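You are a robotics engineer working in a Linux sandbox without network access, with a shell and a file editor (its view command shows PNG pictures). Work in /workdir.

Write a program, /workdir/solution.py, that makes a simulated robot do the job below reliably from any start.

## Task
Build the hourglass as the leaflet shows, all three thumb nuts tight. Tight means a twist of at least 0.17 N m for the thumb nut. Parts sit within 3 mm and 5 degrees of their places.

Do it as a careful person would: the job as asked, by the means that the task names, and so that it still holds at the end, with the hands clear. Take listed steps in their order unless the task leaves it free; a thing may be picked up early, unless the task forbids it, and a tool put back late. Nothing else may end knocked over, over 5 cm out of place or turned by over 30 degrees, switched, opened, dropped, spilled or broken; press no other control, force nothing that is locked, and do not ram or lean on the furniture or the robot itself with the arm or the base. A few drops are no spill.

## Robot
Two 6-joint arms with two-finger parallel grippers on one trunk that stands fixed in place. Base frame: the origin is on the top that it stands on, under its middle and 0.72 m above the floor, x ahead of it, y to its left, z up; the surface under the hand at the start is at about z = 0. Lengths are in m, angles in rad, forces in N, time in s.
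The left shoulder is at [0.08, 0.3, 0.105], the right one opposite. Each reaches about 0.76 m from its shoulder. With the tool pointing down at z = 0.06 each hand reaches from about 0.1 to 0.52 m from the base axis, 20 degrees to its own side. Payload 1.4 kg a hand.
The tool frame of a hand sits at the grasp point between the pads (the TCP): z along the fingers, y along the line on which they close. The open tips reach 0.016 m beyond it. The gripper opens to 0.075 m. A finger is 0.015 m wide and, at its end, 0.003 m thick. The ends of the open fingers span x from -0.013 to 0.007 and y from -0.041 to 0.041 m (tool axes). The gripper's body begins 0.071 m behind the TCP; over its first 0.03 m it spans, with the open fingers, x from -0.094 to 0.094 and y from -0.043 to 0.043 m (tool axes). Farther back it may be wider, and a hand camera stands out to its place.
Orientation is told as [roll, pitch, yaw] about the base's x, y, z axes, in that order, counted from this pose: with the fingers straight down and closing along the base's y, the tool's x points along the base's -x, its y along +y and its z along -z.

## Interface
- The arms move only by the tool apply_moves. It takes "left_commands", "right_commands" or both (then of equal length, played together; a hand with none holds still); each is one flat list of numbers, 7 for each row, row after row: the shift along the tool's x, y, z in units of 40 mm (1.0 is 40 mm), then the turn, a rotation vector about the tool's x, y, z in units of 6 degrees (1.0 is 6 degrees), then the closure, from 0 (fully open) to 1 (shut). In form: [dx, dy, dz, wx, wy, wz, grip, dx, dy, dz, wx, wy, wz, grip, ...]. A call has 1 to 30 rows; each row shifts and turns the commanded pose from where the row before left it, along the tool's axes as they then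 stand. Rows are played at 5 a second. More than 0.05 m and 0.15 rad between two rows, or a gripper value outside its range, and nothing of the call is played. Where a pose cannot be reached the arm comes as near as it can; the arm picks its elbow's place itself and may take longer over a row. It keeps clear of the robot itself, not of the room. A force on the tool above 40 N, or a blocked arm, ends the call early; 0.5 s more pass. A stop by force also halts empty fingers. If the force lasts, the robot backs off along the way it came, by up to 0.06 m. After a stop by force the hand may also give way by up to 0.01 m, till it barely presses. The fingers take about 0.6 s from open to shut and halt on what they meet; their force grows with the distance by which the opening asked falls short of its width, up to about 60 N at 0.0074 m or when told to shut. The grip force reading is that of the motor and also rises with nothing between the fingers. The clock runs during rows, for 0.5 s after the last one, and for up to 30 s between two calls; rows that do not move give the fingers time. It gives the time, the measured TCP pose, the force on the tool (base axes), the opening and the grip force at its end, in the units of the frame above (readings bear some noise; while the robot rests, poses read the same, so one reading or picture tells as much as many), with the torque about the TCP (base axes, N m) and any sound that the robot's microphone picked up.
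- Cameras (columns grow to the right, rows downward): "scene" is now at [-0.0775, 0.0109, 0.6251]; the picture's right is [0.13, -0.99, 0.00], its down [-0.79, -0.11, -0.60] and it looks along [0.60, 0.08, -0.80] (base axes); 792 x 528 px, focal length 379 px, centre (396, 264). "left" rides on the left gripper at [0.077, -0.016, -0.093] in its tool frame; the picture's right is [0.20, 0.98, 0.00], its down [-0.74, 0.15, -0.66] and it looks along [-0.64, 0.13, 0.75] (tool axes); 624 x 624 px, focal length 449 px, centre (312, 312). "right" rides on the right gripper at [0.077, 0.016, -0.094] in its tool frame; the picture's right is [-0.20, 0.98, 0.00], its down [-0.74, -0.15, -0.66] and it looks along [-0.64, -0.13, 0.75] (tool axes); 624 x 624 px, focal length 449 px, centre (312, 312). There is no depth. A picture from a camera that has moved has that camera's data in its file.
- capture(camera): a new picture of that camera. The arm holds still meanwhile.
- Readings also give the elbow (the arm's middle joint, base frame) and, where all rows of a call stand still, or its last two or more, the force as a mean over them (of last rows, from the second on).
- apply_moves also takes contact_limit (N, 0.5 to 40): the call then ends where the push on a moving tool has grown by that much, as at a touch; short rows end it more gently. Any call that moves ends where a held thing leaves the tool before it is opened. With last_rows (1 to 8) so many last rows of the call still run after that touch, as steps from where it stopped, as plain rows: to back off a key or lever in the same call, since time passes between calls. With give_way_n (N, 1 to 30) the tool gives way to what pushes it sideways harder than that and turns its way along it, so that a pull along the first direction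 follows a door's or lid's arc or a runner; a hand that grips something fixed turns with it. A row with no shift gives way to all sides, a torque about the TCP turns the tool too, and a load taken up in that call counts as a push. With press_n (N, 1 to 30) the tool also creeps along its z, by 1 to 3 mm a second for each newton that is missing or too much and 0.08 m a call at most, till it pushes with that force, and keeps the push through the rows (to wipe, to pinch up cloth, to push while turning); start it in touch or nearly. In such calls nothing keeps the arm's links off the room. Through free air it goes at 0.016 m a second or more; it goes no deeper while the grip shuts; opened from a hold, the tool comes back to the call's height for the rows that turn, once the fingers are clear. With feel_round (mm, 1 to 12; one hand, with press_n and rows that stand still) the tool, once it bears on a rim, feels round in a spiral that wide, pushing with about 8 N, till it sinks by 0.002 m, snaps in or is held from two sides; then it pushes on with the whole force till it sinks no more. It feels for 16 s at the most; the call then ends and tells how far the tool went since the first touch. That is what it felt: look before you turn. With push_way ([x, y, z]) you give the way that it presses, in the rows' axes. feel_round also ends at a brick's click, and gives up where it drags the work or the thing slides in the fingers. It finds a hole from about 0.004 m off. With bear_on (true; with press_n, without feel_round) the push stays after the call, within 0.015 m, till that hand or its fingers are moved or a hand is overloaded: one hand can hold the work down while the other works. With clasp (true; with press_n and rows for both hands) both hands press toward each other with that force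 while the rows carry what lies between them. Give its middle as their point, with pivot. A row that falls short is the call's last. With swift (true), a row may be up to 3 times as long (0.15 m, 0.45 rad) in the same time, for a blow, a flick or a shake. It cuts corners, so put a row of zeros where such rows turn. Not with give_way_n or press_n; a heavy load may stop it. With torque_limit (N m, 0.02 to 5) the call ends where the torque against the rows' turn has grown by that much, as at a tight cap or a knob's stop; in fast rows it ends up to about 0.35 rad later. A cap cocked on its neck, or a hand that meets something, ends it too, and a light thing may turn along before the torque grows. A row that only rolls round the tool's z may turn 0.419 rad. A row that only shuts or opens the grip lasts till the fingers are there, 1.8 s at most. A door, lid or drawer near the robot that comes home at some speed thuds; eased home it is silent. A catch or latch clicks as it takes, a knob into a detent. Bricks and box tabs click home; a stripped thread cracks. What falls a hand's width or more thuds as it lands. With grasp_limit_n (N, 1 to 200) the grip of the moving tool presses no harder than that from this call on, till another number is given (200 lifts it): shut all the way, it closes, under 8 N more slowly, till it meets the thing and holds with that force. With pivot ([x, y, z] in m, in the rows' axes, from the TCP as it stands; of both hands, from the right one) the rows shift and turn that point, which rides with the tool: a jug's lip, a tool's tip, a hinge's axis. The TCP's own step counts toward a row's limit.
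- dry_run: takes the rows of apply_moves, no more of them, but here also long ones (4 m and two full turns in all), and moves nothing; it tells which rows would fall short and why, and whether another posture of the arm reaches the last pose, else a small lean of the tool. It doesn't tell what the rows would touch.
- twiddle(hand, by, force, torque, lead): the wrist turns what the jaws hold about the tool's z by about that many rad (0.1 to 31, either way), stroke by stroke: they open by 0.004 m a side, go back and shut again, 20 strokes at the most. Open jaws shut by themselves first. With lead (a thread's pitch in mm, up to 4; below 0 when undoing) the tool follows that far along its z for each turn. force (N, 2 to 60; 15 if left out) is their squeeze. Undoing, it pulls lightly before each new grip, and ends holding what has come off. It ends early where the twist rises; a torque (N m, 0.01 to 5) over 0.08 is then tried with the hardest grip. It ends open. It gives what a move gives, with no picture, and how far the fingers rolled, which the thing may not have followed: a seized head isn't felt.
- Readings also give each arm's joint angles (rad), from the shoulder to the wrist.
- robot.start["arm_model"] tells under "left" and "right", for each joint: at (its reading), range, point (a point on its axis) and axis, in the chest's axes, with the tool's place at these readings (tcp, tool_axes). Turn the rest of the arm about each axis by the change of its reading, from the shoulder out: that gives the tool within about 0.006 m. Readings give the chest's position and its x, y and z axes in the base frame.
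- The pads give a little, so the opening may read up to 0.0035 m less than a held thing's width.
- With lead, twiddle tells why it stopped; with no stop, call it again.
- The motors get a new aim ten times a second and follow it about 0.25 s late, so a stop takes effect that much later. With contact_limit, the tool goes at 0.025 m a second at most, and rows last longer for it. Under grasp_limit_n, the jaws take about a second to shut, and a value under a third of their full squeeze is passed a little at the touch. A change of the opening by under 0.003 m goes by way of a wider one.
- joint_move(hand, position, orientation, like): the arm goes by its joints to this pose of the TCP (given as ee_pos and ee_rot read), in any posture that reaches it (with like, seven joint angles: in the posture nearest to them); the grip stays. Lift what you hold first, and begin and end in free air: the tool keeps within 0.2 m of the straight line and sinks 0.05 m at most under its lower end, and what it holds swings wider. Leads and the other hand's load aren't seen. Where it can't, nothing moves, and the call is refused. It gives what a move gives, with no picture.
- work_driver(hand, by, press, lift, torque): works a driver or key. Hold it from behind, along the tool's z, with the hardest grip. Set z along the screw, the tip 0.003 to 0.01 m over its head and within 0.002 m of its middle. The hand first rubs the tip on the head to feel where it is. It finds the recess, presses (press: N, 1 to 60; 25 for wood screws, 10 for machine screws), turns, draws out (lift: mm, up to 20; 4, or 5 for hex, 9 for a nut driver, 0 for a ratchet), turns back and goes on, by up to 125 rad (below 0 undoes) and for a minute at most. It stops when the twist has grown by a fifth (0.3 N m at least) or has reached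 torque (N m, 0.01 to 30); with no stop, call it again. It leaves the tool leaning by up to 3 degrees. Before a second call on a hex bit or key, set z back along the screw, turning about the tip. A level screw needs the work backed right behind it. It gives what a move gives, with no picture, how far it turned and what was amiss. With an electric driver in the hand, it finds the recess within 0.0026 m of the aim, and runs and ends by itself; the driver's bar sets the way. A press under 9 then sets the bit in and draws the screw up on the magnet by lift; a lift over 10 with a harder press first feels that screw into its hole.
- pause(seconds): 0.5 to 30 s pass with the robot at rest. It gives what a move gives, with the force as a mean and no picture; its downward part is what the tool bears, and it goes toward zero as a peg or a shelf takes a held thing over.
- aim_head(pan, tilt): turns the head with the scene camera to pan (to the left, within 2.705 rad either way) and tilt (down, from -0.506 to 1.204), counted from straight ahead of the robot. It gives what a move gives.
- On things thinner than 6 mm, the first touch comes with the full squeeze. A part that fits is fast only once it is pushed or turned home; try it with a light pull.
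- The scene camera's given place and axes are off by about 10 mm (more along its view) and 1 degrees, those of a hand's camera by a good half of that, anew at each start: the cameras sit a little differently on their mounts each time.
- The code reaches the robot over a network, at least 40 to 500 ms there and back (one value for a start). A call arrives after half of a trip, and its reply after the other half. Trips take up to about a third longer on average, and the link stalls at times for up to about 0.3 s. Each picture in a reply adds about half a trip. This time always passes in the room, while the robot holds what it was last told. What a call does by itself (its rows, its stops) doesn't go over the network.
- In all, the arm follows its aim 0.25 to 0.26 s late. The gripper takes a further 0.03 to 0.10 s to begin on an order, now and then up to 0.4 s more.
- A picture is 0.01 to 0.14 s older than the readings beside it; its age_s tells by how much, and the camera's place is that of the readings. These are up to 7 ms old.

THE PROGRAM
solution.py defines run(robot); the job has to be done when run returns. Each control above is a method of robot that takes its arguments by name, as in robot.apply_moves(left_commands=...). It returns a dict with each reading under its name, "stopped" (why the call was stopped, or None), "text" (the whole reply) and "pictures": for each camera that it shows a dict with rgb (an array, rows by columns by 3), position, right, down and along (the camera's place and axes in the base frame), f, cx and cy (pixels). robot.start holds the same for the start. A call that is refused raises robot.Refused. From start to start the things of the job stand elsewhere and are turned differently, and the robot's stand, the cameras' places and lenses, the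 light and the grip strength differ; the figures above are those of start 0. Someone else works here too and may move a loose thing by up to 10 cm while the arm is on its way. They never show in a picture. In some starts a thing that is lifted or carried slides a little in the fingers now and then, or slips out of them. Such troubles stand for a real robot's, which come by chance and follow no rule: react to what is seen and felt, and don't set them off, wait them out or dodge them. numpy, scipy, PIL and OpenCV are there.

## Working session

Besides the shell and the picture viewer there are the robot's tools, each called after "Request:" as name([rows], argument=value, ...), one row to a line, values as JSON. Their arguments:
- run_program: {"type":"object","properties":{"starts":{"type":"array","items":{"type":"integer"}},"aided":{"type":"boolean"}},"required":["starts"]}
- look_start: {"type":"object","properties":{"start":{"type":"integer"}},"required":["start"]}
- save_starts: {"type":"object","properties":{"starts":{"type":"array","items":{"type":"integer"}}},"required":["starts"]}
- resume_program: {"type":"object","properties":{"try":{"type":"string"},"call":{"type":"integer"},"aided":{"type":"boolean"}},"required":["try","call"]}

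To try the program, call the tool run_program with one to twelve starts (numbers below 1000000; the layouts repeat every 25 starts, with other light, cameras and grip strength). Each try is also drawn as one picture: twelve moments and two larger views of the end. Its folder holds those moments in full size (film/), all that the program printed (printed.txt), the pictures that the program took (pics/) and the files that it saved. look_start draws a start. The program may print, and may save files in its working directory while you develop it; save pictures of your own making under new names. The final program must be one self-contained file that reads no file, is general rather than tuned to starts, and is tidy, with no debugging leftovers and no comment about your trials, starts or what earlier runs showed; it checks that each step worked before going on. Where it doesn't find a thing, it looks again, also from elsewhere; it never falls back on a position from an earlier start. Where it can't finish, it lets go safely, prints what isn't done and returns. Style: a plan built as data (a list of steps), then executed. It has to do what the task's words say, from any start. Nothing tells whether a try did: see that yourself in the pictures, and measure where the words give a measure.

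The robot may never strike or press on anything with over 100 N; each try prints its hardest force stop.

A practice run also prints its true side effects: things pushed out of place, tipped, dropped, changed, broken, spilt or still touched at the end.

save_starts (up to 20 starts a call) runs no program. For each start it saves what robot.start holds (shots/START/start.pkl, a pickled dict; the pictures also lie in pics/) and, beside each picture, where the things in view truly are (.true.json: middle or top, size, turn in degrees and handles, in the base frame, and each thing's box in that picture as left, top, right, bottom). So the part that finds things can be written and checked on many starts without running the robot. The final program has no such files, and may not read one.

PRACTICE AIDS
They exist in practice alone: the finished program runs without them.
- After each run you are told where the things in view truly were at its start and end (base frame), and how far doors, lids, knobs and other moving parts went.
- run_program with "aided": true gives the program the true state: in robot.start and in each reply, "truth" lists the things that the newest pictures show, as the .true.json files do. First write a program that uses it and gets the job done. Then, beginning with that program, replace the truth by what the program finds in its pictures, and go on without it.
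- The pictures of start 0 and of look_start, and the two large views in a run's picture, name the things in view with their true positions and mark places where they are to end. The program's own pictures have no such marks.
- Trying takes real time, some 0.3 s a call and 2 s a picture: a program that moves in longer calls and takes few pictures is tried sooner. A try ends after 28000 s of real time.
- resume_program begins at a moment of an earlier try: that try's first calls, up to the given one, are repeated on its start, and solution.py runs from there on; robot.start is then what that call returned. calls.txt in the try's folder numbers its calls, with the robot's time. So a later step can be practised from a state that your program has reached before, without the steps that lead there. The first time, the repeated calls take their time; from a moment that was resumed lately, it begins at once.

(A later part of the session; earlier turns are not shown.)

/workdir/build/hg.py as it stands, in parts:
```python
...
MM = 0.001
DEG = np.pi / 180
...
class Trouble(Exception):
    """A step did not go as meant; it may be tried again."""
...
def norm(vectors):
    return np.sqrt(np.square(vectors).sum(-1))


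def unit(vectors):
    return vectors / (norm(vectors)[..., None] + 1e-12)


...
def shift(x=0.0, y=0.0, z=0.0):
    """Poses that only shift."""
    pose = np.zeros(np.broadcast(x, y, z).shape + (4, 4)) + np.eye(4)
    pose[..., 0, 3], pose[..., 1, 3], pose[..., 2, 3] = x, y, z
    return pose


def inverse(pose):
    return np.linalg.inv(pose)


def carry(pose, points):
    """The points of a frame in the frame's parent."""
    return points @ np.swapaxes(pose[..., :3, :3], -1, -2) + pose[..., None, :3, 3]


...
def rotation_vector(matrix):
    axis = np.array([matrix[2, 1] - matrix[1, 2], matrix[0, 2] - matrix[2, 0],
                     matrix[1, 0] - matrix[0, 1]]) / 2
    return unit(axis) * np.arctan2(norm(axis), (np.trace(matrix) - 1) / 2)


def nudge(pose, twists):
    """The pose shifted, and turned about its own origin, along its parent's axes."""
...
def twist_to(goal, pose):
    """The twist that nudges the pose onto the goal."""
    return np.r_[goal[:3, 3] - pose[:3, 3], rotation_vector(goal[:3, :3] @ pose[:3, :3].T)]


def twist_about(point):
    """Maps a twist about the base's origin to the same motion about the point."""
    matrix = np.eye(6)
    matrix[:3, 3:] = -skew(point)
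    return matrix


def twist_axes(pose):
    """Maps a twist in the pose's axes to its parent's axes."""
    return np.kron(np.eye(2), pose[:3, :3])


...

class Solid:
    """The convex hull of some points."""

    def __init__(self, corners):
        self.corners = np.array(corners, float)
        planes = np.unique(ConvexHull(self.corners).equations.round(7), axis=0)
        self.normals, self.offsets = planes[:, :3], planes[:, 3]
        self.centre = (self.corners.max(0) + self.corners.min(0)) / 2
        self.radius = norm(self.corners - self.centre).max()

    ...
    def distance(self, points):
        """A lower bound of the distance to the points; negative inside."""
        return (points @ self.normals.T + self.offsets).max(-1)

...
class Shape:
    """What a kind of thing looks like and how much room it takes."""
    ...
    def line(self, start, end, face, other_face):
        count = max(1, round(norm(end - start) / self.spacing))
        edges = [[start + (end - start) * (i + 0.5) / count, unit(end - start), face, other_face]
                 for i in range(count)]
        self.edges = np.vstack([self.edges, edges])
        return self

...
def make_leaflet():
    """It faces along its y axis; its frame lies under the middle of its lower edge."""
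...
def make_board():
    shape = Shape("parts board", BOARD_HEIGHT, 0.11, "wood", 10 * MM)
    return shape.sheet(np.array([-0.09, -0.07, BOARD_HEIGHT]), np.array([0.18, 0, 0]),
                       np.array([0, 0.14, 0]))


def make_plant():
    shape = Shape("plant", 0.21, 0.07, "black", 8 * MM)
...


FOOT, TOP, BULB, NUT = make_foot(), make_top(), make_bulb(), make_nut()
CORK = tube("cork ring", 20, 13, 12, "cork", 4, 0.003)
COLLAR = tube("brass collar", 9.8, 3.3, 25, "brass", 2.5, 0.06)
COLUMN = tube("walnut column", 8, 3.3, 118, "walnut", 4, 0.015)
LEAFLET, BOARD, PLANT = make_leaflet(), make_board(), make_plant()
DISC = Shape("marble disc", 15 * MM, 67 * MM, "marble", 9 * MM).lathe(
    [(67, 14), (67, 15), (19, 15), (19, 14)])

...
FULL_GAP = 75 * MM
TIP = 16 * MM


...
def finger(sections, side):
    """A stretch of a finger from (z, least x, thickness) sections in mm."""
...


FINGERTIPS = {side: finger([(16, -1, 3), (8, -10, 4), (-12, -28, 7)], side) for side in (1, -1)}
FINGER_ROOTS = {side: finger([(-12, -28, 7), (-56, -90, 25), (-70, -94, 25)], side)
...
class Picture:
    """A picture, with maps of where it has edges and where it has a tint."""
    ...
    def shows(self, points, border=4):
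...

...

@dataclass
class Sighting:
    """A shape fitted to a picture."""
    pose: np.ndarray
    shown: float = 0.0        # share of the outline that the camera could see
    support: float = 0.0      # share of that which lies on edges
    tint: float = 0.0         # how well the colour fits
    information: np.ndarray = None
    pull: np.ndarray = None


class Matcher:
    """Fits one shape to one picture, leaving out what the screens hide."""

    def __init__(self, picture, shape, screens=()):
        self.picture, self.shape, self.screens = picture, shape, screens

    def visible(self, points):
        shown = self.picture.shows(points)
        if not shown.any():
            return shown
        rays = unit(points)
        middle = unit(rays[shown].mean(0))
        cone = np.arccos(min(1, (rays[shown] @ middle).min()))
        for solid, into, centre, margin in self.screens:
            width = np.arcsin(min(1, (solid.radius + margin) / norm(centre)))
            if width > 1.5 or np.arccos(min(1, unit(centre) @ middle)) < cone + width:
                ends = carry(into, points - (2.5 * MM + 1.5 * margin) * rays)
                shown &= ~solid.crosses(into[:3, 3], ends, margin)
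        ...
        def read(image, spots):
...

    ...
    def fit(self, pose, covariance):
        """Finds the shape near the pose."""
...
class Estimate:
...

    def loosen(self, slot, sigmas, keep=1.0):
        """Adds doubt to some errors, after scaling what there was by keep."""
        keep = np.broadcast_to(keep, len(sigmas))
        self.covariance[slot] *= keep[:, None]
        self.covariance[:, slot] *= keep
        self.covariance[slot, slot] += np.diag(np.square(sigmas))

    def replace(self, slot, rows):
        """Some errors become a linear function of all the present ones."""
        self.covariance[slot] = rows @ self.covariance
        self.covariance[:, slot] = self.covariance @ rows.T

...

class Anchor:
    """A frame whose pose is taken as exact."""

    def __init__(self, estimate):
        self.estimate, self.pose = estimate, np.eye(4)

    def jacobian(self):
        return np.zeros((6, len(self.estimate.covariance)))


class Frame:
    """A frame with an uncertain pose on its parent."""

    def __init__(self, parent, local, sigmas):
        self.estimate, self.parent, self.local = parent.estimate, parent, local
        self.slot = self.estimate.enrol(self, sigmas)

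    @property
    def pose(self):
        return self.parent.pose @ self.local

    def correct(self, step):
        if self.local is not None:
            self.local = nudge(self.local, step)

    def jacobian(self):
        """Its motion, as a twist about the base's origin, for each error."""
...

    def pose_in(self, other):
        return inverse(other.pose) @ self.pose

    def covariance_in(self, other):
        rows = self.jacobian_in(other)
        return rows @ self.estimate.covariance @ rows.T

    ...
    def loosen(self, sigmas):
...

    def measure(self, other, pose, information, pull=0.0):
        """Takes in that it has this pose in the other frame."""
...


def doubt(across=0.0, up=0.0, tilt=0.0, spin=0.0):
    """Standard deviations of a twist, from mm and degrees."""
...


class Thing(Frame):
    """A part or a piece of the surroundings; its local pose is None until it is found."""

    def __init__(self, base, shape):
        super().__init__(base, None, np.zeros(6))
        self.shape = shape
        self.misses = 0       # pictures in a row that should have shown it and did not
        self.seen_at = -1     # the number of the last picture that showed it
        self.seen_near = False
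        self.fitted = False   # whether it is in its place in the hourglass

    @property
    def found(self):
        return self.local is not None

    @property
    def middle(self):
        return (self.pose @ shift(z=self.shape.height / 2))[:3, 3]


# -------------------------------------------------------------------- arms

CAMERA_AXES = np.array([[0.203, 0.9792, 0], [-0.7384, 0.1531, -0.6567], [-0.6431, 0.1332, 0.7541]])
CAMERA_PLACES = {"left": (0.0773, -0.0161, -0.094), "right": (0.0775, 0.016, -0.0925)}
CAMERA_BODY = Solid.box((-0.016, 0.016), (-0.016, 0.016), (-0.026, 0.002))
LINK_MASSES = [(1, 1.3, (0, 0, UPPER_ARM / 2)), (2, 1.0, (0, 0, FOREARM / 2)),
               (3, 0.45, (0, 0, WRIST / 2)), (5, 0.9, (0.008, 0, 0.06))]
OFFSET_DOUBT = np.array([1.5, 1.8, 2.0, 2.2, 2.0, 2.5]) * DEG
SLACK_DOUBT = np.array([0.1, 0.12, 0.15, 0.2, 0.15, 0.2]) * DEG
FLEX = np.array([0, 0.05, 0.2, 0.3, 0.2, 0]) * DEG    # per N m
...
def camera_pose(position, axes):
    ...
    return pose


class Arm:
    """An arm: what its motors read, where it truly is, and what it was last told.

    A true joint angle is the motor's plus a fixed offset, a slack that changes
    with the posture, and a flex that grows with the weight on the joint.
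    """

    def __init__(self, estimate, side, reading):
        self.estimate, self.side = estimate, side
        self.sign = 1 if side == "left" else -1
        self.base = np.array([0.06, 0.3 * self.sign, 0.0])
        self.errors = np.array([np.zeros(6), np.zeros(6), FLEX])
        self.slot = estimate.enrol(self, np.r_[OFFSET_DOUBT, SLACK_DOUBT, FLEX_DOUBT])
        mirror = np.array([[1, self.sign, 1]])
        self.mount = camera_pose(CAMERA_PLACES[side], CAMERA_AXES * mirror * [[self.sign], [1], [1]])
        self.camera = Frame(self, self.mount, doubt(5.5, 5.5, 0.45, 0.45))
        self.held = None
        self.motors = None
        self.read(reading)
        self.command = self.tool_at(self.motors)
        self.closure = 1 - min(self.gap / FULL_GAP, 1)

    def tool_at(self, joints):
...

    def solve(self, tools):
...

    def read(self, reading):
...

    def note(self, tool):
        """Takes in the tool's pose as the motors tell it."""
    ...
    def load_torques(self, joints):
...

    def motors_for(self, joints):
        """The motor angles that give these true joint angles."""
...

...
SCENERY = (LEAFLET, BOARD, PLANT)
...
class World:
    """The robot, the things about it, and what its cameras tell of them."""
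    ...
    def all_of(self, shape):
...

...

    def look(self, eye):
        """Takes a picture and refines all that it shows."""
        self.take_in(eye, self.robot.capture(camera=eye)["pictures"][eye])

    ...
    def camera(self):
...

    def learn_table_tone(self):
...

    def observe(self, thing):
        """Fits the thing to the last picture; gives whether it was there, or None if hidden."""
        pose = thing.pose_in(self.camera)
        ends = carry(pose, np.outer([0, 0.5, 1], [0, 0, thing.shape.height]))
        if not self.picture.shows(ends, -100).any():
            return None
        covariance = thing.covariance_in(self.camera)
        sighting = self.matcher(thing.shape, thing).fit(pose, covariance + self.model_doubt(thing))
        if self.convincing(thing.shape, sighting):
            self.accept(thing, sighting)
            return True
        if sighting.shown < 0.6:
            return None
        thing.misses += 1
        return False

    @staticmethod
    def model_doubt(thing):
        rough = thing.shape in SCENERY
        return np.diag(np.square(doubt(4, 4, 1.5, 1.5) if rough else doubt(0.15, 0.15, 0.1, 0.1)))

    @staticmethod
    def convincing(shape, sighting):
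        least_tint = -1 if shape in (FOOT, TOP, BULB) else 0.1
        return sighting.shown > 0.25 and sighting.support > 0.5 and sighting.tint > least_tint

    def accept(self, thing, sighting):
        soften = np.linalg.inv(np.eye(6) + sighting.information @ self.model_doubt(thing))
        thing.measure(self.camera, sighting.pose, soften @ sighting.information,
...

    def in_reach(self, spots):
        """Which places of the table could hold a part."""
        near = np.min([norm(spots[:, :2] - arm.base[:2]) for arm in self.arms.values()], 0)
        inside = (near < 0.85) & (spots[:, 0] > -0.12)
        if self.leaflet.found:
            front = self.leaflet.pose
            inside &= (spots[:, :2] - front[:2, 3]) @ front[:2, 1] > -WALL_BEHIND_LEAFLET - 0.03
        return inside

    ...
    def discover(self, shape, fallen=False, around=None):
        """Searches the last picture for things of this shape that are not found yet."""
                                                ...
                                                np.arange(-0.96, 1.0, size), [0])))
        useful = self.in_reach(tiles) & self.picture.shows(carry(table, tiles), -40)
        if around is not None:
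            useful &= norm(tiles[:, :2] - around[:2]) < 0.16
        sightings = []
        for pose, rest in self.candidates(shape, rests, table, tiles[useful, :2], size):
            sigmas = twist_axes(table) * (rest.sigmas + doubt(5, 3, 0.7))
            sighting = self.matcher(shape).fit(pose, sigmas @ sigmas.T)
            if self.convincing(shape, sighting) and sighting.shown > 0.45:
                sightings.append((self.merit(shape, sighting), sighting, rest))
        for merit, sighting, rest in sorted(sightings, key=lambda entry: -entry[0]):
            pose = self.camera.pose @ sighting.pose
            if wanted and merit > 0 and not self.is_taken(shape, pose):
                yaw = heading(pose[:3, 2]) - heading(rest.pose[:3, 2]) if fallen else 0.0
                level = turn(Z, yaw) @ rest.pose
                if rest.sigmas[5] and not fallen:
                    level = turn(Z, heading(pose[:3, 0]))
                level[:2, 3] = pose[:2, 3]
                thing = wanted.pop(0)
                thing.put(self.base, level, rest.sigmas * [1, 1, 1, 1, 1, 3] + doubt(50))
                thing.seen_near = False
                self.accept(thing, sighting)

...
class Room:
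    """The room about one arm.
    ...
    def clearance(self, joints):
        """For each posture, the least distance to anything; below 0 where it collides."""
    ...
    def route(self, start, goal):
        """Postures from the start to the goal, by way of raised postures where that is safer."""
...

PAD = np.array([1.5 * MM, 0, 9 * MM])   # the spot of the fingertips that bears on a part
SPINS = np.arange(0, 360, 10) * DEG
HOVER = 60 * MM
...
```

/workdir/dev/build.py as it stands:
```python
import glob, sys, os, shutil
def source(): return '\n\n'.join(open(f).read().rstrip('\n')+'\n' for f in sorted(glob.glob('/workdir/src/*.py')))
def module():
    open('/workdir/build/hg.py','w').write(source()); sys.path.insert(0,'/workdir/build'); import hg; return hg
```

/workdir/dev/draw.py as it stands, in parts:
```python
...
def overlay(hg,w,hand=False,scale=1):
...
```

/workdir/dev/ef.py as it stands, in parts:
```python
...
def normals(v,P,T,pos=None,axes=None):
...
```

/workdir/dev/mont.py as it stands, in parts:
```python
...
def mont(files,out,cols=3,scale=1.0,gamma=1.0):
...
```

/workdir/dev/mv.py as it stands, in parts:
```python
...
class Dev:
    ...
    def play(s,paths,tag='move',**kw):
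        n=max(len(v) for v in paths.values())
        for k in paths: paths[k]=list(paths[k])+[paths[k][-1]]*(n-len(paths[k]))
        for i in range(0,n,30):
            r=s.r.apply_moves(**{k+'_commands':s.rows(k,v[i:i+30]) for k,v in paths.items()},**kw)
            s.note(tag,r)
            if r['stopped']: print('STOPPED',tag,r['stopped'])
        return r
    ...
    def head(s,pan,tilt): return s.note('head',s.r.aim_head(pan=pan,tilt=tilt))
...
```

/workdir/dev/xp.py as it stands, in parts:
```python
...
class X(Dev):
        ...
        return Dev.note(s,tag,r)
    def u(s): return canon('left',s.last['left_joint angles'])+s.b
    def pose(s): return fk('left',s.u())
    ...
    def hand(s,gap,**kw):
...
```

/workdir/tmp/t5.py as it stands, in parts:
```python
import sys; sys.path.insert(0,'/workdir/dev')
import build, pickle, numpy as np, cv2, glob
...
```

```bash
cd /workdir; python3 - <<'EOF'
def sub(p,a,b,n=1):
    p='/workdir/src/'+p; s=open(p).read(); assert a in s,(p,a); open(p,'w').write(s.replace(a,b)); 
open('/workdir/dev/ed.py','w').write('''import glob
def sub(p,a,b):
    p=glob.glob('/workdir/src/'+p+'*')[0]; s=open(p).read(); assert s.count(a)==1,(p,s.count(a),a); open(p,'w').write(s.replace(a,b))
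def cut(p,a,z,b):
    """replace from the start of a up to (not including) z"""
    p=glob.glob('/workdir/src/'+p+'*')[0]; s=open(p).read(); assert s.count(a)==1,(p,s.count(a),a); i=s.index(a); j=s.index(z,i+1) if z else len(s); open(p,'w').write(s[:i]+b+s[j:])
''')
import sys; sys.path.insert(0,'/workdir/dev')
from ed import *
sub('10','''        self.centre = (self.corners.max(0)''','''        self.sides = np.vstack([self.normals, COMPASS])
        self.extents = (self.corners @ self.sides.T).max(0)
        self.centre = (self.corners.max(0)''')
sub('10','''(points @ self.normals.T + self.offsets).max(-1)''','''(points @ self.sides.T - self.extents).max(-1)''')
sub('10','''class Solid:''','''COMPASS = unit(np.array([way for way in itertools.product((-1, 0, 1), repeat=3) if any(way)]))


class Solid:''')
sub('30','finger([(16, -1, 3), (8, -10, 4), (-12, -28, 7)], side)','finger([(16, -7, 3), (-12, -28, 7)], side)')
sub('20','''FOOT, TOP, BULB, NUT = make''','''def make_fingertips():
    """The edges that a hand's camera sees of its own open fingers, in the tool's frame."""
    shape = Shape("fingertips", 16 * MM, 40 * MM, "black", 1.2 * MM)
    front = unit(np.array([1.0, 0, -1]))
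    for side in (1, -1):
        for ends in (((4.5, 37.5, 14.55), (-4.5, 37.5, 14.25)),
                     ((-10.7, 37.5, 8), (-19.9, 37.5, -3)), ((6.6, 40.2, 13), (6.6, 43.3, -4))):
            shape.line(*np.array(ends) * [MM, side * MM, MM], front, front)
    return shape


FOOT, TOP, BULB, NUT = make''')
sub('20','''LEAFLET, BOARD, PLANT = make_leaflet(), make_board(), make_plant()
''','''LEAFLET, BOARD, PLANT = make_leaflet(), make_board(), make_plant()
OPEN_FINGERS = make_fingertips()
''')
# estimate
cut('50','    def loosen(self, slot','    def replace','''    def loosen(self, slot, sigmas, keep=1.0):
        """Adds doubt (deviations, or a matrix of them) after scaling what there was by keep."""
        root = np.diag(sigmas) if np.ndim(sigmas) == 1 else sigmas
        keep = np.broadcast_to(keep, len(root))
        self.covariance[slot] *= keep[:, None]
        self.covariance[:, slot] *= keep
        self.covariance[slot, slot] += root @ root.T

''')
cut('50','class Thing',None,'''class Thing(Frame):
    """A part or a piece of the surroundings; its local pose is None until it is found."""

    def __init__(self, base, shape):
        super().__init__(base, None, np.zeros(6))
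        self.shape = shape
        self.misses = 0       # pictures in a row that should have shown it and did not
        self.sightings = 0
        self.seen_at = -1     # the number of the last picture that showed it
        self.seen_near = False
        self.fitted = False   # whether it is in its place in the hourglass

    @property
    def found(self):
        return self.local is not None

    @property
    def middle(self):
        return (self.pose @ shift(z=self.shape.height / 2))[:3, 3]

    def leeway(self):
        """How it may stir unseen, as a matrix of deviations in its parent's axes."""
        if isinstance(self.parent, Arm):
            in_the_pads = np.array([1.5 * MM, 0.3 * MM, 1.5 * MM, 0.7 * DEG, 2 * DEG, 0.7 * DEG])
            return twist_about(self.local[:3, 3] - PAD) * in_the_pads
        if isinstance(self.parent, Thing):
            return np.diag(doubt(0.7, 1.0, 0.7, 0.5))
        return np.diag(doubt(1.5, 0.02, 0.02, 1.0))
''')
sub('30','''TIP = 16 * MM
''','''PAD = np.array([0.5 * MM, 0, 9 * MM])   # the spot of the fingertips that bears on a part
''')
sub('85','''PAD = np.array([1.5 * MM, 0, 9 * MM])   # the spot of the fingertips that bears on a part
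''','')
sub('60','''        self.held = None
        self.motors = None
        self.read(reading)
        self.command = self.tool_at(self.motors)
        self.closure = 1 - min(self.gap / FULL_GAP, 1)
''','''        self.tips = Frame(self, np.eye(4), np.zeros(6))
        self.knows_tips = False
        self.held = self.motors = None
        self.read(reading)
''')
cut('70','    def look(self, eye):','    @property\n    def camera','''    def look(self, eye, things=None):
        """Takes a picture and refines these things, or all that it shows."""
        self.take_in(eye, self.robot.capture(camera=eye)["pictures"][eye], things)

    def take_in(self, eye, shot, things=None):
        told = camera_pose(shot["position"], [shot["right"], shot["down"], shot["along"]])
        self.eye, self.picture = eye, Picture(shot)
        self.pictures += 1
        if eye == "scene":
            self.head.pose = told
        else:
            self.arms[eye].note(told @ inverse(self.arms[eye].mount))
            self.find_fingertips(self.arms[eye])
        self.learn_table_tone()
        for thing in things or self.found():
            self.observe(thing)

    def find_fingertips(self, arm):
        """Learns from the open fingers in the picture how the camera sits on the hand."""
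        if arm.knows_tips or arm.gap < FULL_GAP - MM:
            return
        sighting = Matcher(self.picture, OPEN_FINGERS).fit(arm.tips.pose_in(self.camera),
                                                           arm.tips.covariance_in(self.camera))
        if sighting.support > 0.75:
            arm.tips.measure(self.camera, *sighting.softened(doubt(0.1, 0.2, 1.5, 1.5)))
            arm.knows_tips = True

''')
cut('70','    def observe(self, thing):','    def in_reach','''    def observe(self, thing):
        """Fits the thing to the last picture; gives whether it was there, or None if hidden."""
        pose = thing.pose_in(self.camera)
        ends = carry(pose, np.outer([0, 0.5, 1], [0, 0, thing.shape.height]))
        if not self.picture.shows(ends, -100).any():
            return None
        covariance = thing.covariance_in(self.camera) + np.diag(model_doubt(thing.shape) ** 2)
        stir = twist_axes(thing.parent.pose_in(self.camera)) @ thing.leeway()
        matcher = self.matcher(thing.shape, thing)
        for scale in (1, 5):
            sighting = matcher.fit(pose, covariance + scale ** 2 * stir @ stir.T)
            if sighting.convincing(thing.shape, strictly=scale > 1):
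                if sighting.surprise(pose, covariance) > 40:
                    thing.loosen(3 * scale * thing.leeway())
                self.accept(thing, sighting)
                return True
            if sighting.shown < 0.6:
                return None
        thing.misses += 1
        return False

    def accept(self, thing, sighting):
        thing.measure(self.camera, *sighting.softened(model_doubt(thing.shape)))
        thing.misses, thing.seen_at = 0, self.pictures
        thing.sightings += 1
        thing.seen_near |= self.eye != "scene"

''')
sub('70','''@dataclass
class Rest:''','''def model_doubt(shape):
    """How far the best fit of a shape's model may lie from the truth."""
    return doubt(4, 4, 1.5, 1.5) if shape in SCENERY else doubt(0.15, 0.3, 0.2, 0.1)


@dataclass
class Rest:''')
sub('70','if self.convincing(shape, sighting) and sighting.shown > 0.45:','if sighting.convincing(shape, strictly=True):')
sub('70','thing.seen_near = False\n','thing.seen_near, thing.sightings = False, 0\n')
sub('40','''    pull: np.ndarray = None

''','''    pull: np.ndarray = None

    def convincing(self, shape, strictly=False):
        least_tint = -1 if shape in (FOOT, TOP, BULB) else 0.1
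        return (self.shown > (0.45 if strictly else 0.25) and self.tint > least_tint
                and self.support > (0.55 if strictly else 0.5))

    def softened(self, sigmas):
        """Its pose, information and pull, allowing for errors that the picture can't show."""
        soften = np.linalg.inv(np.eye(6) + self.information * sigmas ** 2)
        return self.pose, soften @ self.information, soften @ self.pull

    def surprise(self, pose, covariance):
        """The squared number of deviations by which it differs from the expected pose."""
        values, vectors = np.linalg.eigh(self.information)
        root = (vectors * np.sqrt(np.maximum(values, 0))).T
        misfit = root @ twist_to(self.pose, pose)
        return misfit @ np.linalg.solve(np.eye(6) + root @ covariance @ root.T, misfit)

''')
# base class so that arms and anchors have pose_in
sub('50','''class Anchor:
    """A frame whose pose is taken as exact."""
''','''class Posed:
    """Anything with a pose in the base frame."""

    def pose_in(self, other):
        return inverse(other.pose) @ self.pose


class Anchor(Posed):
    """A frame whose pose is taken as exact."""
''')
sub('50','class Frame:','class Frame(Posed):')
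sub('50','''    def pose_in(self, other):
        return inverse(other.pose) @ self.pose

    def covariance_in''','''    def covariance_in''')
sub('60','class Arm:','class Arm(Posed):')
EOF
cat > tmp/t6.py <<'EOF'
import sys; sys.path.insert(0,'/workdir/dev')
import build, pickle, json, time, numpy as np, glob, lay
from draw import overlay; from mont import mont
hg=build.module(); np.set_printoptions(precision=1,suppress=True,linewidth=220); from hg import *
class R: pass
k=int(sys.argv[1]); V=int(sys.argv[2])
L=pickle.load(open(f'runs/004_start{k}/log.pkl','rb')); r=R(); r.start=pickle.load(open(f'shots/{k}/start.pkl','rb')); w=World(r); T=lay.LAY[k]; ims=[]
def err(t):
    D=[t.middle-x['centre'] for x in T if x['name'].endswith(t.shape.name)] or [np.ones(3)]
    return min(D,key=norm)*1000
if V:
    def sur(s,pose,cov,f=Sighting.surprise):
        v=f(s,pose,cov); print('     shown %.2f sup %.2f tint %.2f surprise %.0f'%(s.shown,s.support,s.tint,v),end=' '); return v
    Sighting.surprise=sur
    def acc(self,t,s,f=World.accept): f(self,t,s); print(t.shape.name,err(t))
    World.accept=acc
for l in L:
    if 'left_ee_pos' in l:
        for a in w.arms.values(): a.read(l)
    for eye,shot in l.get('pictures',{}).items():
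        if eye=='right' or len(ims)>15: continue
        t0=time.process_time(); w.take_in(eye,shot); t1=time.process_time()
        for s in [FOOT,TOP,LEAFLET,COLUMN,BOARD,BULB,CORK,COLLAR,NUT]:
            w.discover(s,around=np.median([c.middle for c in w.all_of(COLUMN) if c.found] or [[9,9,9]],0) if s is BOARD else None)
        print(eye,'%.1f %.1f'%(t1-t0,time.process_time()-t1),' '.join('%s%s%.0f'%(t.shape.name.split()[-1][:4],':' if t.seen_at==w.pictures else '!' if t.misses else '.',norm(err(t))) for t in w.found()))
        for t in w.found():
            if t.misses>=2: t.local=None; t.misses=0
        ims.append(overlay(hg,w,False))
a=w.arms['left']; print(np.degrees(a.errors), twist_to(a.camera.local,a.mount)*1000,a.knows_tips)
for t in w.found(): print(t.shape.name,err(t),end=';')
mont(ims[4:12],'tmp/a.png',4,.6)
EOF
OMP_NUM_THREADS=1 python3 tmp/t6.py 1 0
```

```text
scene 0.0 9.9 foot:4 top:4 leaf:101 boar:1732 bulb:8 colu:4 coll:3 nut:2 colu:3 coll:3 nut:2 colu:3 coll:4 nut:8 ring:4
left 0.2 0.5 foot.3 top.4 leaf.100 boar.1732 bulb.5 colu.2 coll.2 nut.5 colu.3 coll.1 nut:2 colu.2 coll.4 nut.6 ring.0 ring:2
scene 0.7 0.0 foot:1 top:1 leaf:97 boar:1732 bulb:6 colu:2 coll.2 nut:3 colu:3 coll:2 nut.2 colu:3 coll:1 nut:6 ring:3 ring.3
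scene 0.7 0.0 foot:1 top:1 leaf:97 boar:1732 bulb:5 colu:2 coll.1 nut:2 colu:3 coll.1 nut.1 colu:3 coll:1 nut:7 ring:1 ring.2
scene 0.7 0.0 foot:1 top:1 leaf:96 boar:1732 bulb:4 colu:3 coll.1 nut:2 colu:4 coll.1 nut.1 colu:3 coll:1 nut:6 ring.0 ring.2
scene 0.8 0.0 foot:1 top:1 leaf:95 boar:1732 bulb:4 colu:2 coll:1 nut:1 colu:2 coll:1 nut.1 colu:2 coll:1 nut:6 ring:0 ring.2
left 0.4 0.0 foot:1 top.1 leaf:96 boar:1732 bulb:1 colu:1 coll.1 nut.1 colu.2 coll.1 nut.1 colu.2 coll.1 nut.6 ring.0 ring.2
left 0.5 0.0 foot:1 top.1 leaf:95 boar:1732 bulb:1 colu:0 coll.1 nut.1 colu.2 coll.1 nut.1 colu:0 coll.1 nut.6 ring.0 ring.2
left 0.5 0.0 foot:1 top.1 leaf:96 boar:1732 bulb:1 colu:0 coll.1 nut.2 colu.2 coll:1 nut.1 colu:0 coll.1 nut:1 ring:0 ring.2
left 0.4 0.0 foot:1 top.1 leaf:96 boar:1732 bulb:1 colu:1 coll.1 nut.2 colu.2 coll:1 nut.1 colu:0 coll.1 nut.1 ring.0 ring.2
left 0.6 0.0 foot:1 top.1 leaf:96 boar:1732 bulb:1 colu:1 coll:1 nut.2 colu:2 coll.1 nut.1 colu:1 coll:1 nut:1 ring:0 ring.3
left 0.4 0.0 foot:1 top.1 leaf.96 boar:1732 bulb.1 colu.1 coll.1 nut.2 colu.2 coll:1 nut:1 colu.1 coll.1 nut:1 ring:0 ring.3
left 0.5 0.0 foot:2 top:1 leaf.97 boar:1732 bulb.2 colu:1 coll:1 nut:1 colu:1 coll:1 nut:2 colu:1 coll.1 nut:2 ring.1 ring:1
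left 0.5 0.0 foot:2 top:1 leaf:97 boar:1732 bulb.2 colu:1 coll:1 nut.1 colu:1 coll:1 nut:2 colu:1 coll:1 nut:2 ring.1 ring.1
left 0.5 0.0 foot:2 top.1 leaf:98 boar:1732 bulb:2 colu:1 coll:1 nut.1 colu:1 coll.1 nut.2 colu:1 coll:1 nut:2 ring:1 ring.2
left 0.3 0.0 foot:2 top:1 leaf:98 boar:1732 bulb.2 colu.1 coll.1 nut.1 colu.1 coll.1 nut.2 colu.1 coll:2 nut:2 ring.1 ring.2
[[ 0.  -0.1 -0.6  0.5 -0.   3. ]
 [ 0.   0.   0.  -0.  -0.  -0. ]
 [ 0.   0.1  0.1  0.3  0.2  0. ]] [ 3.5  1.6  8.1 -5.2 -8.  -2.3] True
marble foot [ 0.   1.8 -0.1];marble top [0.1 1.2 0. ];leaflet [-66.8  71.3  -0.5];parts board [1000. 1000. 1000.];glass bulb [-0.2  2.2  0.1];walnut column [-0.3  1.2  0.5];brass collar [-0.4  1.2 -0.5];thumb nut [0.5 1.4 0.1];walnut column [0.1 1.3 0.1];brass collar [ 0.2  1.1 -0.5];thumb nut [-0.5  1.6  0.1];walnut column [-0.2  1.3  0.4];brass collar [-0.   1.4 -0.5];thumb nut [-0.3  1.7  0. ];cork ring [-0.4  1.2 -0. ];cork ring [-0.9  1.2 -0.1];
```

```bash
cd /workdir; export OMP_NUM_THREADS=1; (python3 tmp/t6.py 7 0 > tmp/o1.txt 2>&1; python3 tmp/t6.py 4 0 >> tmp/o1.txt 2>&1 ) & python3 tmp/t6.py 8 0 > tmp/o2.txt 2>&1; wait; for f in tmp/o1.txt tmp/o2.txt; do awk 'NR<=3 || /^\[|^ \[/ || NR%4==0' $f | cut -c1-200; done; python3 tmp/t6.py 1 1 | grep shown | awk '{n[$9 $10]++; s[$9 $10]+=$4; t[$9 $10]+=$6; u[$9 $10]+=$8; if($8>m[$9 $10])m[$9 $10]=$8} END{for(k in n) print k,n[k],s[k]/n[k],t[k]/n[k],u[k]/n[k],m[k]}'
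```

```text
scene 0.0 9.8 foot:5 top:4 leaf:1732 boar:11 colu:9 coll:2 nut:2 colu:9 coll:4 nut:4 colu:7 coll:6 nut:3 ring:6 ring:7
left 0.1 0.8 foot.5 top.4 leaf.1732 boar.11 colu.9 coll.2 nut.2 colu.9 coll.4 nut.4 colu.7 coll.6 nut.3 ring.6 ring.7
scene 0.6 0.8 foot:2 top:2 leaf:1732 boar:8 colu.2 coll.2 nut:2 colu.3 coll:2 nut:2 colu:2 coll:1 nut:3 ring:2 ring:1
scene 0.7 1.0 foot:2 top:2 leaf:1732 boar:8 colu:16 coll:2 nut:2 colu.3 coll:1 nut:2 colu:1 coll:1 nut:2 ring:2 ring:1
left 0.6 1.0 foot:2 top:2 leaf.1732 boar:8 colu.12 coll:2 nut:1 colu.2 coll:1 nut:1 colu:4 coll:1 nut:2 ring:2 ring:1
left 0.4 1.0 foot:2 top:2 leaf.1732 boar.8 colu.12 coll.1 nut.1 colu.2 coll:1 nut.1 colu.4 coll:1 nut.2 ring.2 ring:1
left 0.8 0.0 foot:2 top:2 leaf:1732 boar.8 bulb!320 colu.12 coll:1 nut:1 colu.2 coll:2 nut:1 colu.4 coll:1 nut:2 ring.2 ring.1
[[ 0.3  0.1 -0.7  0.4 -0.3  0.2]
 [ 0.   0.   0.   0.  -0.  -0. ]
 [ 0.   0.   0.2  0.4  0.6  0. ]] [-5.4 -5.5  4.2  1.7 -4.  10. ] True
marble foot [ 1.5  1.3 -0.2];marble top [ 1.4  1.1 -0. ];leaflet [1000. 1000. 1000.];parts board [ 1.2  1.2 -8. ];glass bulb [-120.  -293.5   44.1];walnut column [-9.  -5.4 -5.7];brass collar [ 1.2  0
FileNotFoundError: [Errno 2] No such file or directory: 'runs/004_start4/log.pkl'
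scene 0.1 8.5 foot:8 top:7 leaf:98 coll:8 nut:8 coll:8 nut:10 coll:9 nut:11 ring:8
left 0.3 3.1 foot:4 top.3 leaf.90 boar:9 colu:5 coll.2 nut.3 colu:15 coll:3 nut.3 colu:15 coll.3 nut.3 ring:4
scene 0.5 1.4 foot:2 top:1 leaf:89 boar:9 colu:3 coll:1 nut:1 colu:6 coll:3 nut.5 colu.12 coll!1 nut:5 ring:2
scene 0.7 1.6 foot:1 top:1 leaf:91 boar:8 colu:1 coll:1 nut:1 colu:4 coll:1 nut.6 colu.11 coll:1 nut:6 ring!0
left 0.5 1.6 foot:2 top.2 leaf:91 boar:9 colu:2 coll:2 nut.1 colu:3 coll:2 nut.7 colu.10 coll.2 nut.7 ring:2
left 0.6 1.7 foot:3 top.2 leaf.91 boar:9 colu:2 coll:2 nut.1 colu:3 coll:2 nut:4 colu.10 coll.2 nut:3 ring:2 ring:2
left 0.6 0.8 foot:4 top:4 leaf:89 boar:10 colu:4 coll:3 nut.3 colu.6 coll:4 nut.3 colu.12 coll:4 nut.3 ring:4 ring.4
[[ 0.4 -1.2 -1.6 -1.2  1.7 -1.7]
 [-0.  -0.   0.   0.  -0.  -0. ]
 [ 0.   0.1  0.4  0.6  0.8  0.2]] [ 2.1 -4.9  4.5  1.1  5.5 -3.4] True
marble foot [ 3.6 -2.4 -0.1];marble top [ 2.5 -3.   0. ];leaflet [-61.6  64.9  -0.5];parts board [ 4.9 -3.2 -8. ];walnut column [ 3.4 -2.8  0.5];brass collar [ 2.3 -2.6 -0.5];thumb nut [ 2.  -1.7  0. 
leaflet[-66.2 1 0.88 0.51 0 
leaflet[-65.7 1 0.84 0.33 1 1
leaflet[-65.8 1 0.94 0.3 2 2
leaflet[-65.9 1 0.92 0.26 0 
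brasscollar 20 0.849 0.6275 0.6 3
leaflet[-66.6 2 0.845 0.44 2 3
walnutcolumn 31 0.775484 0.57871 0.387097 2
leaflet[-66.8 2 0.895 0.33 1 2
glassbulb 10 0.635 0.557 0.9 6
marbletop 7 0.838571 0.2 6.14286 15
thumbnut 20 0.866 0.6745 9.05 155
leaflet[-64.8 1 0.91 0.57 1 1
corkring 8 0.88 0.52 3.5 25
marblefoot 14 0.843571 0.473571 2.35714 7
leaflet[-65.4 2 0.895 0.42 1 1
partsboard 14 0.895 0.561429 0.0714286 1
leaflet[-68.3 1 0.82 0.52 0 
```

View /workdir/tmp/a.png

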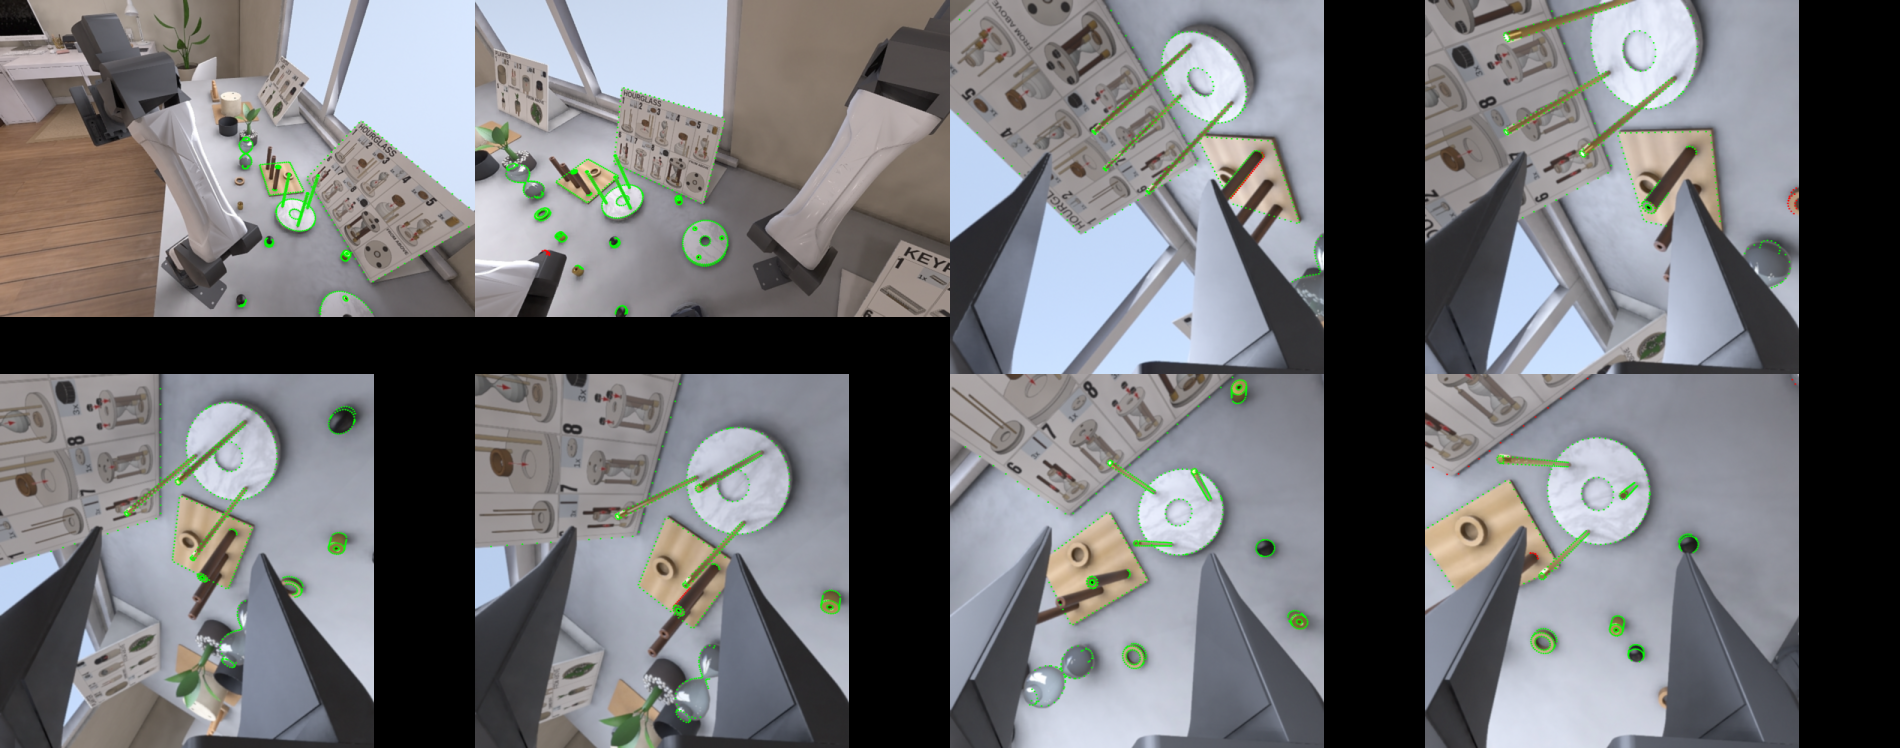

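```bash
cd /workdir; cat > src/82_motion.py <<'EOF'
# ------------------------------------------------------------------ motion

FRICTION = np.array([0.006, 0.013, 0.014, 0.017, 0.013, 0.012])   # as a lag, rad
STIFFNESS = np.array([80, 80, 80, 10, 10, 10])
LEAST_STEP = 0.0015
JOINT_SETS = np.array(list(itertools.product((False, True), repeat=6))[1:])
FAST, GENTLE, SLOW = 42 * MM, 22 * MM, 7 * MM   # for each row


class Mover:
    """Drives one arm. Its joints are soft and stick, so each is aimed beyond its goal."""

    def __init__(self, world, arm):
        self.world, self.robot, self.arm = world, world.robot, arm
        self.aims = arm.motors.copy()
        self.ways = np.zeros(6, int)                            # how each joint last moved
        self.lags = np.array([0 * FRICTION, FRICTION, -FRICTION])   # indexed by way
        self.closure = 1 - min(arm.gap / FULL_GAP, 1)
        self.reading = None

    def room(self, touched=()):
        held = self.arm.held
        return Room(self.world, self.arm, self.arm.gap, held and (held, held.local), touched)

    def play(self, aims, **options):
        """Sends the motors' aims, one for each row."""
        rows = []
        for aim in aims:
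            whole = twist_to(self.arm.tool_at(aim), self.arm.tool_at(self.aims))
            count = int(max(norm(whole[:3]) / 0.045, norm(whole[3:]) / 0.135)) + 1
            tools = self.arm.tool_at(np.linspace(self.aims, aim, count + 1))
            for step in inverse(tools[:-1]) @ tools[1:]:
                rows.append([*step[:3, 3] / (40 * MM), *rotation_vector(step) / (6 * DEG),
                             self.closure])
            self.aims = np.array(aim)
        for chunk in np.array_split(rows, (len(rows) + 29) // 30):
            commands = {self.arm.side + "_commands": chunk.ravel().tolist()}
            self.reading = self.robot.apply_moves(**commands, **options)
            self.arm.read(self.reading)
            if self.reading["stopped"]:
                self.restart()
                raise Trouble(f"the {self.arm.side} arm was stopped: {self.reading['stopped']}")

    def restart(self):
        """After a stop, makes the place where the hand is its aim."""
        side = self.arm.side
        self.aims, self.ways = self.arm.motors.copy(), np.zeros(6, int)
        try:
            self.arm.read(self.robot.joint_move(
                hand=side, position=list(self.reading[side + "_ee_pos"]),
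                orientation=list(self.reading[side + "_ee_rot"]),
                like=list(self.reading[side + "_joint angles"])))
        except self.robot.Refused:
            pass

    def sag(self, joints):
        return self.arm.load_torques(joints) / STIFFNESS

    def lag(self):
        """How far each joint is aimed beyond where it is, apart from the load's weight."""
        return self.aims + self.sag(self.arm.joints) - self.arm.motors

    def follow(self, postures, pace=GENTLE, free=True):
        """Moves through true postures at a pace, or a pace for each posture."""
        postures = np.vstack([self.arm.joints, postures])
        lengths = np.r_[0, np.cumsum(norm(np.diff(postures, axis=0) * LEVERS) + 1e-9)]
        paces = np.broadcast_to(pace, len(postures) - 1)
        aims, reached, moved, mark = [], postures[0], np.zeros(6, bool), 0.0
        before = self.arm.motors
        while mark < lengths[-1]:
            ahead = (lengths[1:] >= mark) & (lengths[:-1] <= mark + 50 * MM)
            mark += min(paces[ahead].min(), 10 * MM + mark, 3 * MM + 0.55 * (lengths[-1] - mark))
            joints = np.array([np.interp(mark, lengths, column) for column in postures.T])
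            change = joints - reached
            going = (abs(change) > LEAST_STEP) | (moved & (change * self.ways > 0))
            self.ways = np.where(going, np.sign(change).astype(int), self.ways)
            reached, moved = np.where(going, joints, reached), moved | going
            aim = self.arm.motors_for(reached) + self.lags[self.ways, range(6)] - self.sag(reached)
            aims.append(np.clip(np.where(moved, aim, self.aims), LOWEST, HIGHEST))
        self.play(aims + aims[-1:])
        if free:
            self.learn_lags(before)

    def learn_lags(self, before):
        for joint, lag in enumerate(self.lag()):
            way = self.ways[joint]
            if (self.arm.motors[joint] - before[joint]) * way > LEAST_STEP:
                usual = way * FRICTION[joint]
                lag = np.clip(lag, usual - 1.2 * FRICTION[joint], usual + 1.2 * FRICTION[joint])
                self.lags[way, joint] += 0.6 * (lag - self.lags[way, joint])

    def travel(self, goal):
        """Goes to a posture by a way that keeps clear of everything."""
        room = self.room()
        postures = room.route(self.arm.joints, goal)
        fastest = FAST if self.arm.held is None or self.arm.held.shape.mass < 0.1 else GENTLE
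        self.follow(postures, np.clip(SLOW + 0.8 * room.clearance(postures), SLOW, fastest))

    def glide(self, tools, pace=GENTLE, free=True):
        """Moves the tool along straight lines through these poses."""
        poses = [self.arm.pose]
        for tool in np.reshape(tools, (-1, 4, 4)):
            whole = twist_to(tool, poses[-1])
            count = int(norm(whole[:3]) / (15 * MM) + norm(whole[3:]) / 0.1) + 1
            poses += list(nudge(poses[-1], np.linspace(0, 1, count + 1)[1:, None] * whole))
        postures, spare = self.arm.solve(np.array(poses[1:]))
        if spare.min() < -0.01:
            raise Trouble("the hand can't go straight on from here")
        self.follow(postures, pace, free)

    def settle(self, goal, point, scale):
        """Brings the tool to the goal by small steps of as few joints as will do.

        The scale maps an error, as a twist about the point, to one that is small
        enough below 1. Gives whether it became so.
        """
        scale = scale @ twist_about(point)
        stuck = np.zeros(6)
        for _ in range(7):
            error = scale @ twist_about(-self.arm.pose[:3, 3]) @ twist_to(goal, self.arm.pose)
            if norm(error) < 1:
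                return True
            steps = self.best_steps(scale @ self.arm.twists, error)
            ways = np.sign(steps).astype(int)
            onward = ways == self.ways
            lags = np.where(onward, ways * np.maximum(ways * self.lag(), 0.6 * FRICTION),
                            0.8 * self.lags[ways, range(6)])
            aim = self.arm.motors + steps + lags + stuck * ways - self.sag(self.arm.joints)
            aim = np.clip(np.where(ways != 0, aim, self.aims), LOWEST, HIGHEST)
            before, self.ways = self.arm.motors, np.where(ways != 0, ways, self.ways)
            self.play([aim, aim])
            self.learn_lags(before)
            stuck = 0.001 * ((ways != 0) & (abs(self.arm.motors - before) < 0.0002))
        return False

    def best_steps(self, effects, error):
        """Steps that undo the error, counting what each joint adds by stopping inexactly."""
        columns = effects * JOINT_SETS[:, None]
        rows = np.swapaxes(columns, 1, 2)
        steps = np.linalg.solve(rows @ columns + np.eye(6) / 0.05 ** 2, rows @ error[:, None])
        left = error - (columns @ steps)[..., 0]
        scatter = np.where(steps[..., 0] * self.ways > 0, 0.0008, 0.0016) * norm(rows)
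        return steps[(dot(left, left) + dot(scatter, scatter)).argmin(), :, 0]

    def shut(self, force):
        self.closure = 1.0
        self.play([self.aims] * 2, grasp_limit_n=force)

    def open_to(self, gap):
        self.closure = 1 - min(gap / FULL_GAP, 1)
        self.play([self.aims])


def tolerance(across, up, tilt, spin):
    """A scale for Mover.settle, from mm and degrees."""
    return np.diag(1 / doubt(across, up, tilt, spin))
EOF
cat runs/006_start1/printed.txt | head -40; tail -30 runs/006_start1/calls.txt | cut -c1-200 | head -8
```

```text
settled 2 [-0.0612 -0.3832 -0.3292]
gap 0.0241 13.6 time_s: 15.9
held {'name': 'thumb nut', 'centre': [0.292, 0.362, 0.222], 'size': [0.025, 0.025, 0.018], 'yaw': -101.0, 'tilt': 1, 'foot_top_z': [0.213, 0.231]} [ 0.0062 -0.001   0.0076]
settled 3 [-0.9153 -0.2305 -0.1178]
over [0.411, 0.189, 0.202] -88.0 1 tcp [0.4111 0.1898 0.2119] foot ([0.412, 0.139, 0.092], 120.0, 0) F [1.7, -0.7, 1.4] M [0.0, 0.05, 0.0] 0.0241 []
settled 3 [ 0.0118  0.3587 -0.6491]
over [0.412, 0.19, 0.202] -88.0 0 tcp [0.4121 0.1911 0.2112] foot ([0.412, 0.139, 0.092], 120.0, 0) F [-0.6, -0.1, -0.1] M [-0.01, 0.01, 0.0] 0.0241 []
down [0.41, 0.19, 0.193] -88.0 0 tcp [0.4109 0.1916 0.2025] foot ([0.412, 0.139, 0.092], 120.0, 0) F [1.5, -0.3, 2.6] M [0.0, 0.01, -0.03] 0.0241 []
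stroke0 [0.411, 0.19, 0.188] -171.0 0 tcp [0.4119 0.19   0.1971] foot ([0.412, 0.139, 0.092], 120.0, 0) F [-1.7, -1.2, -2.7] M [-0.01, 0.07, 0.04] 0.0237 []
time_s: 41.0
left_ee_pos: [0.412, 0.1898, 0.1967]
left_ee_rot: [-0.024, -0.475, -1.002]
left_wrist_force: [-1.7, -1.2, -2.7]
left_ft_torque: [-0.01, 0.07, 0.04]
left_finger_gap: 0.0237
left_gripper_force: 10.4
left_joint angles: [0.225, 0.222, 0.0, 1.3, 1.285, 1.225, -0.723]
left_elbow: [0.1364, 0.2846, 0.3653]
right_ee_pos: [0.308, -0.2946, 0.2902]
right_ee_rot: [0.019, -0.518, -0.003]
right_wrist_force: [-1.6, 0.4, -0.7]
right_ft_torque: [0.03, -0.04, 0.01]
right_finger_gap: 0.0749
right_gripper_force: 0.1
right_joint angles: [0.012, -0.194, 0.0, 1.335, 1.482, 1.56, 0.014]
right_elbow: [0.0314, -0.3014, 0.3629]
left joints allow a turn about the tool's z of: [1.222, -2.967]
chest position: [-0.0002, 0.0, 0.105]
chest axes: [[1.0, 0.0, 0.0], [0.0, 1.0, 0.0], [0.0, 0.0, 1.0]]
head pan, tilt: [0.417, 1.002]
gap 0.04 0.0 time_s: 43.1
open [0.412, 0.19, 0.188] -173.0 0 tcp [0.4113 0.1896 0.1976] foot ([0.412, 0.139, 0.092], 120.0, 0) F [-1.7, -0.8, -1.5] M [-0.02, 0.0, -0.01] 0.04 []
gap 0.0244 12.3 time_s: 49.4
stroke1 [0.411, 0.191, 0.187] 97.0 0 tcp [0.4112 0.1915 0.1976] foot ([0.412, 0.14, 0.092], 120.0, 0) F [-0.8, 0.3, 0.1] M [-0.02, 0.07, 0.04] 0.0244 []
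gap 0.0404 0.2 time_s: 54.7
open [0.411, 0.191, 0.187] 96.0 0 tcp [0.4108 0.1907 0.1971] foot ([0.412, 0.14, 0.092], 120.0, 0) F [-1.7, -0.3, -1.6] M [-0.02, -0.02, 0.03] 0.0404 []
gap 0.0239 13.7 time_s: 61.2
stroke2 [0.411, 0.191, 0.187] 11.0 0 tcp [0.4111 0.1915 0.1962] foot ([0.412, 0.14, 0.092], 121.0, 0) F [-1.2, -0.2, 1.3] M [-0.05, 0.11, 0.05] 0.0236 []
gap 0.0394 0.0 time_s: 66.4
open [0.411, 0.191, 0.187] 9.0 0 tcp [0.4096 0.1914 0.1964] foot ([0.412, 0.14, 0.092], 121.0, 0) F [-1.8, 0.6, -1.6] M [-0.01, 0.0, 0.04] 0.0394 []
97 219.8 s capture
98 221.4 s apply_moves
99 224.5 s apply_moves
100 224.8 s capture
101 227.3 s apply_moves
102 228.6 s apply_moves
103 229.8 s apply_moves
104 231.1 s apply_moves
```

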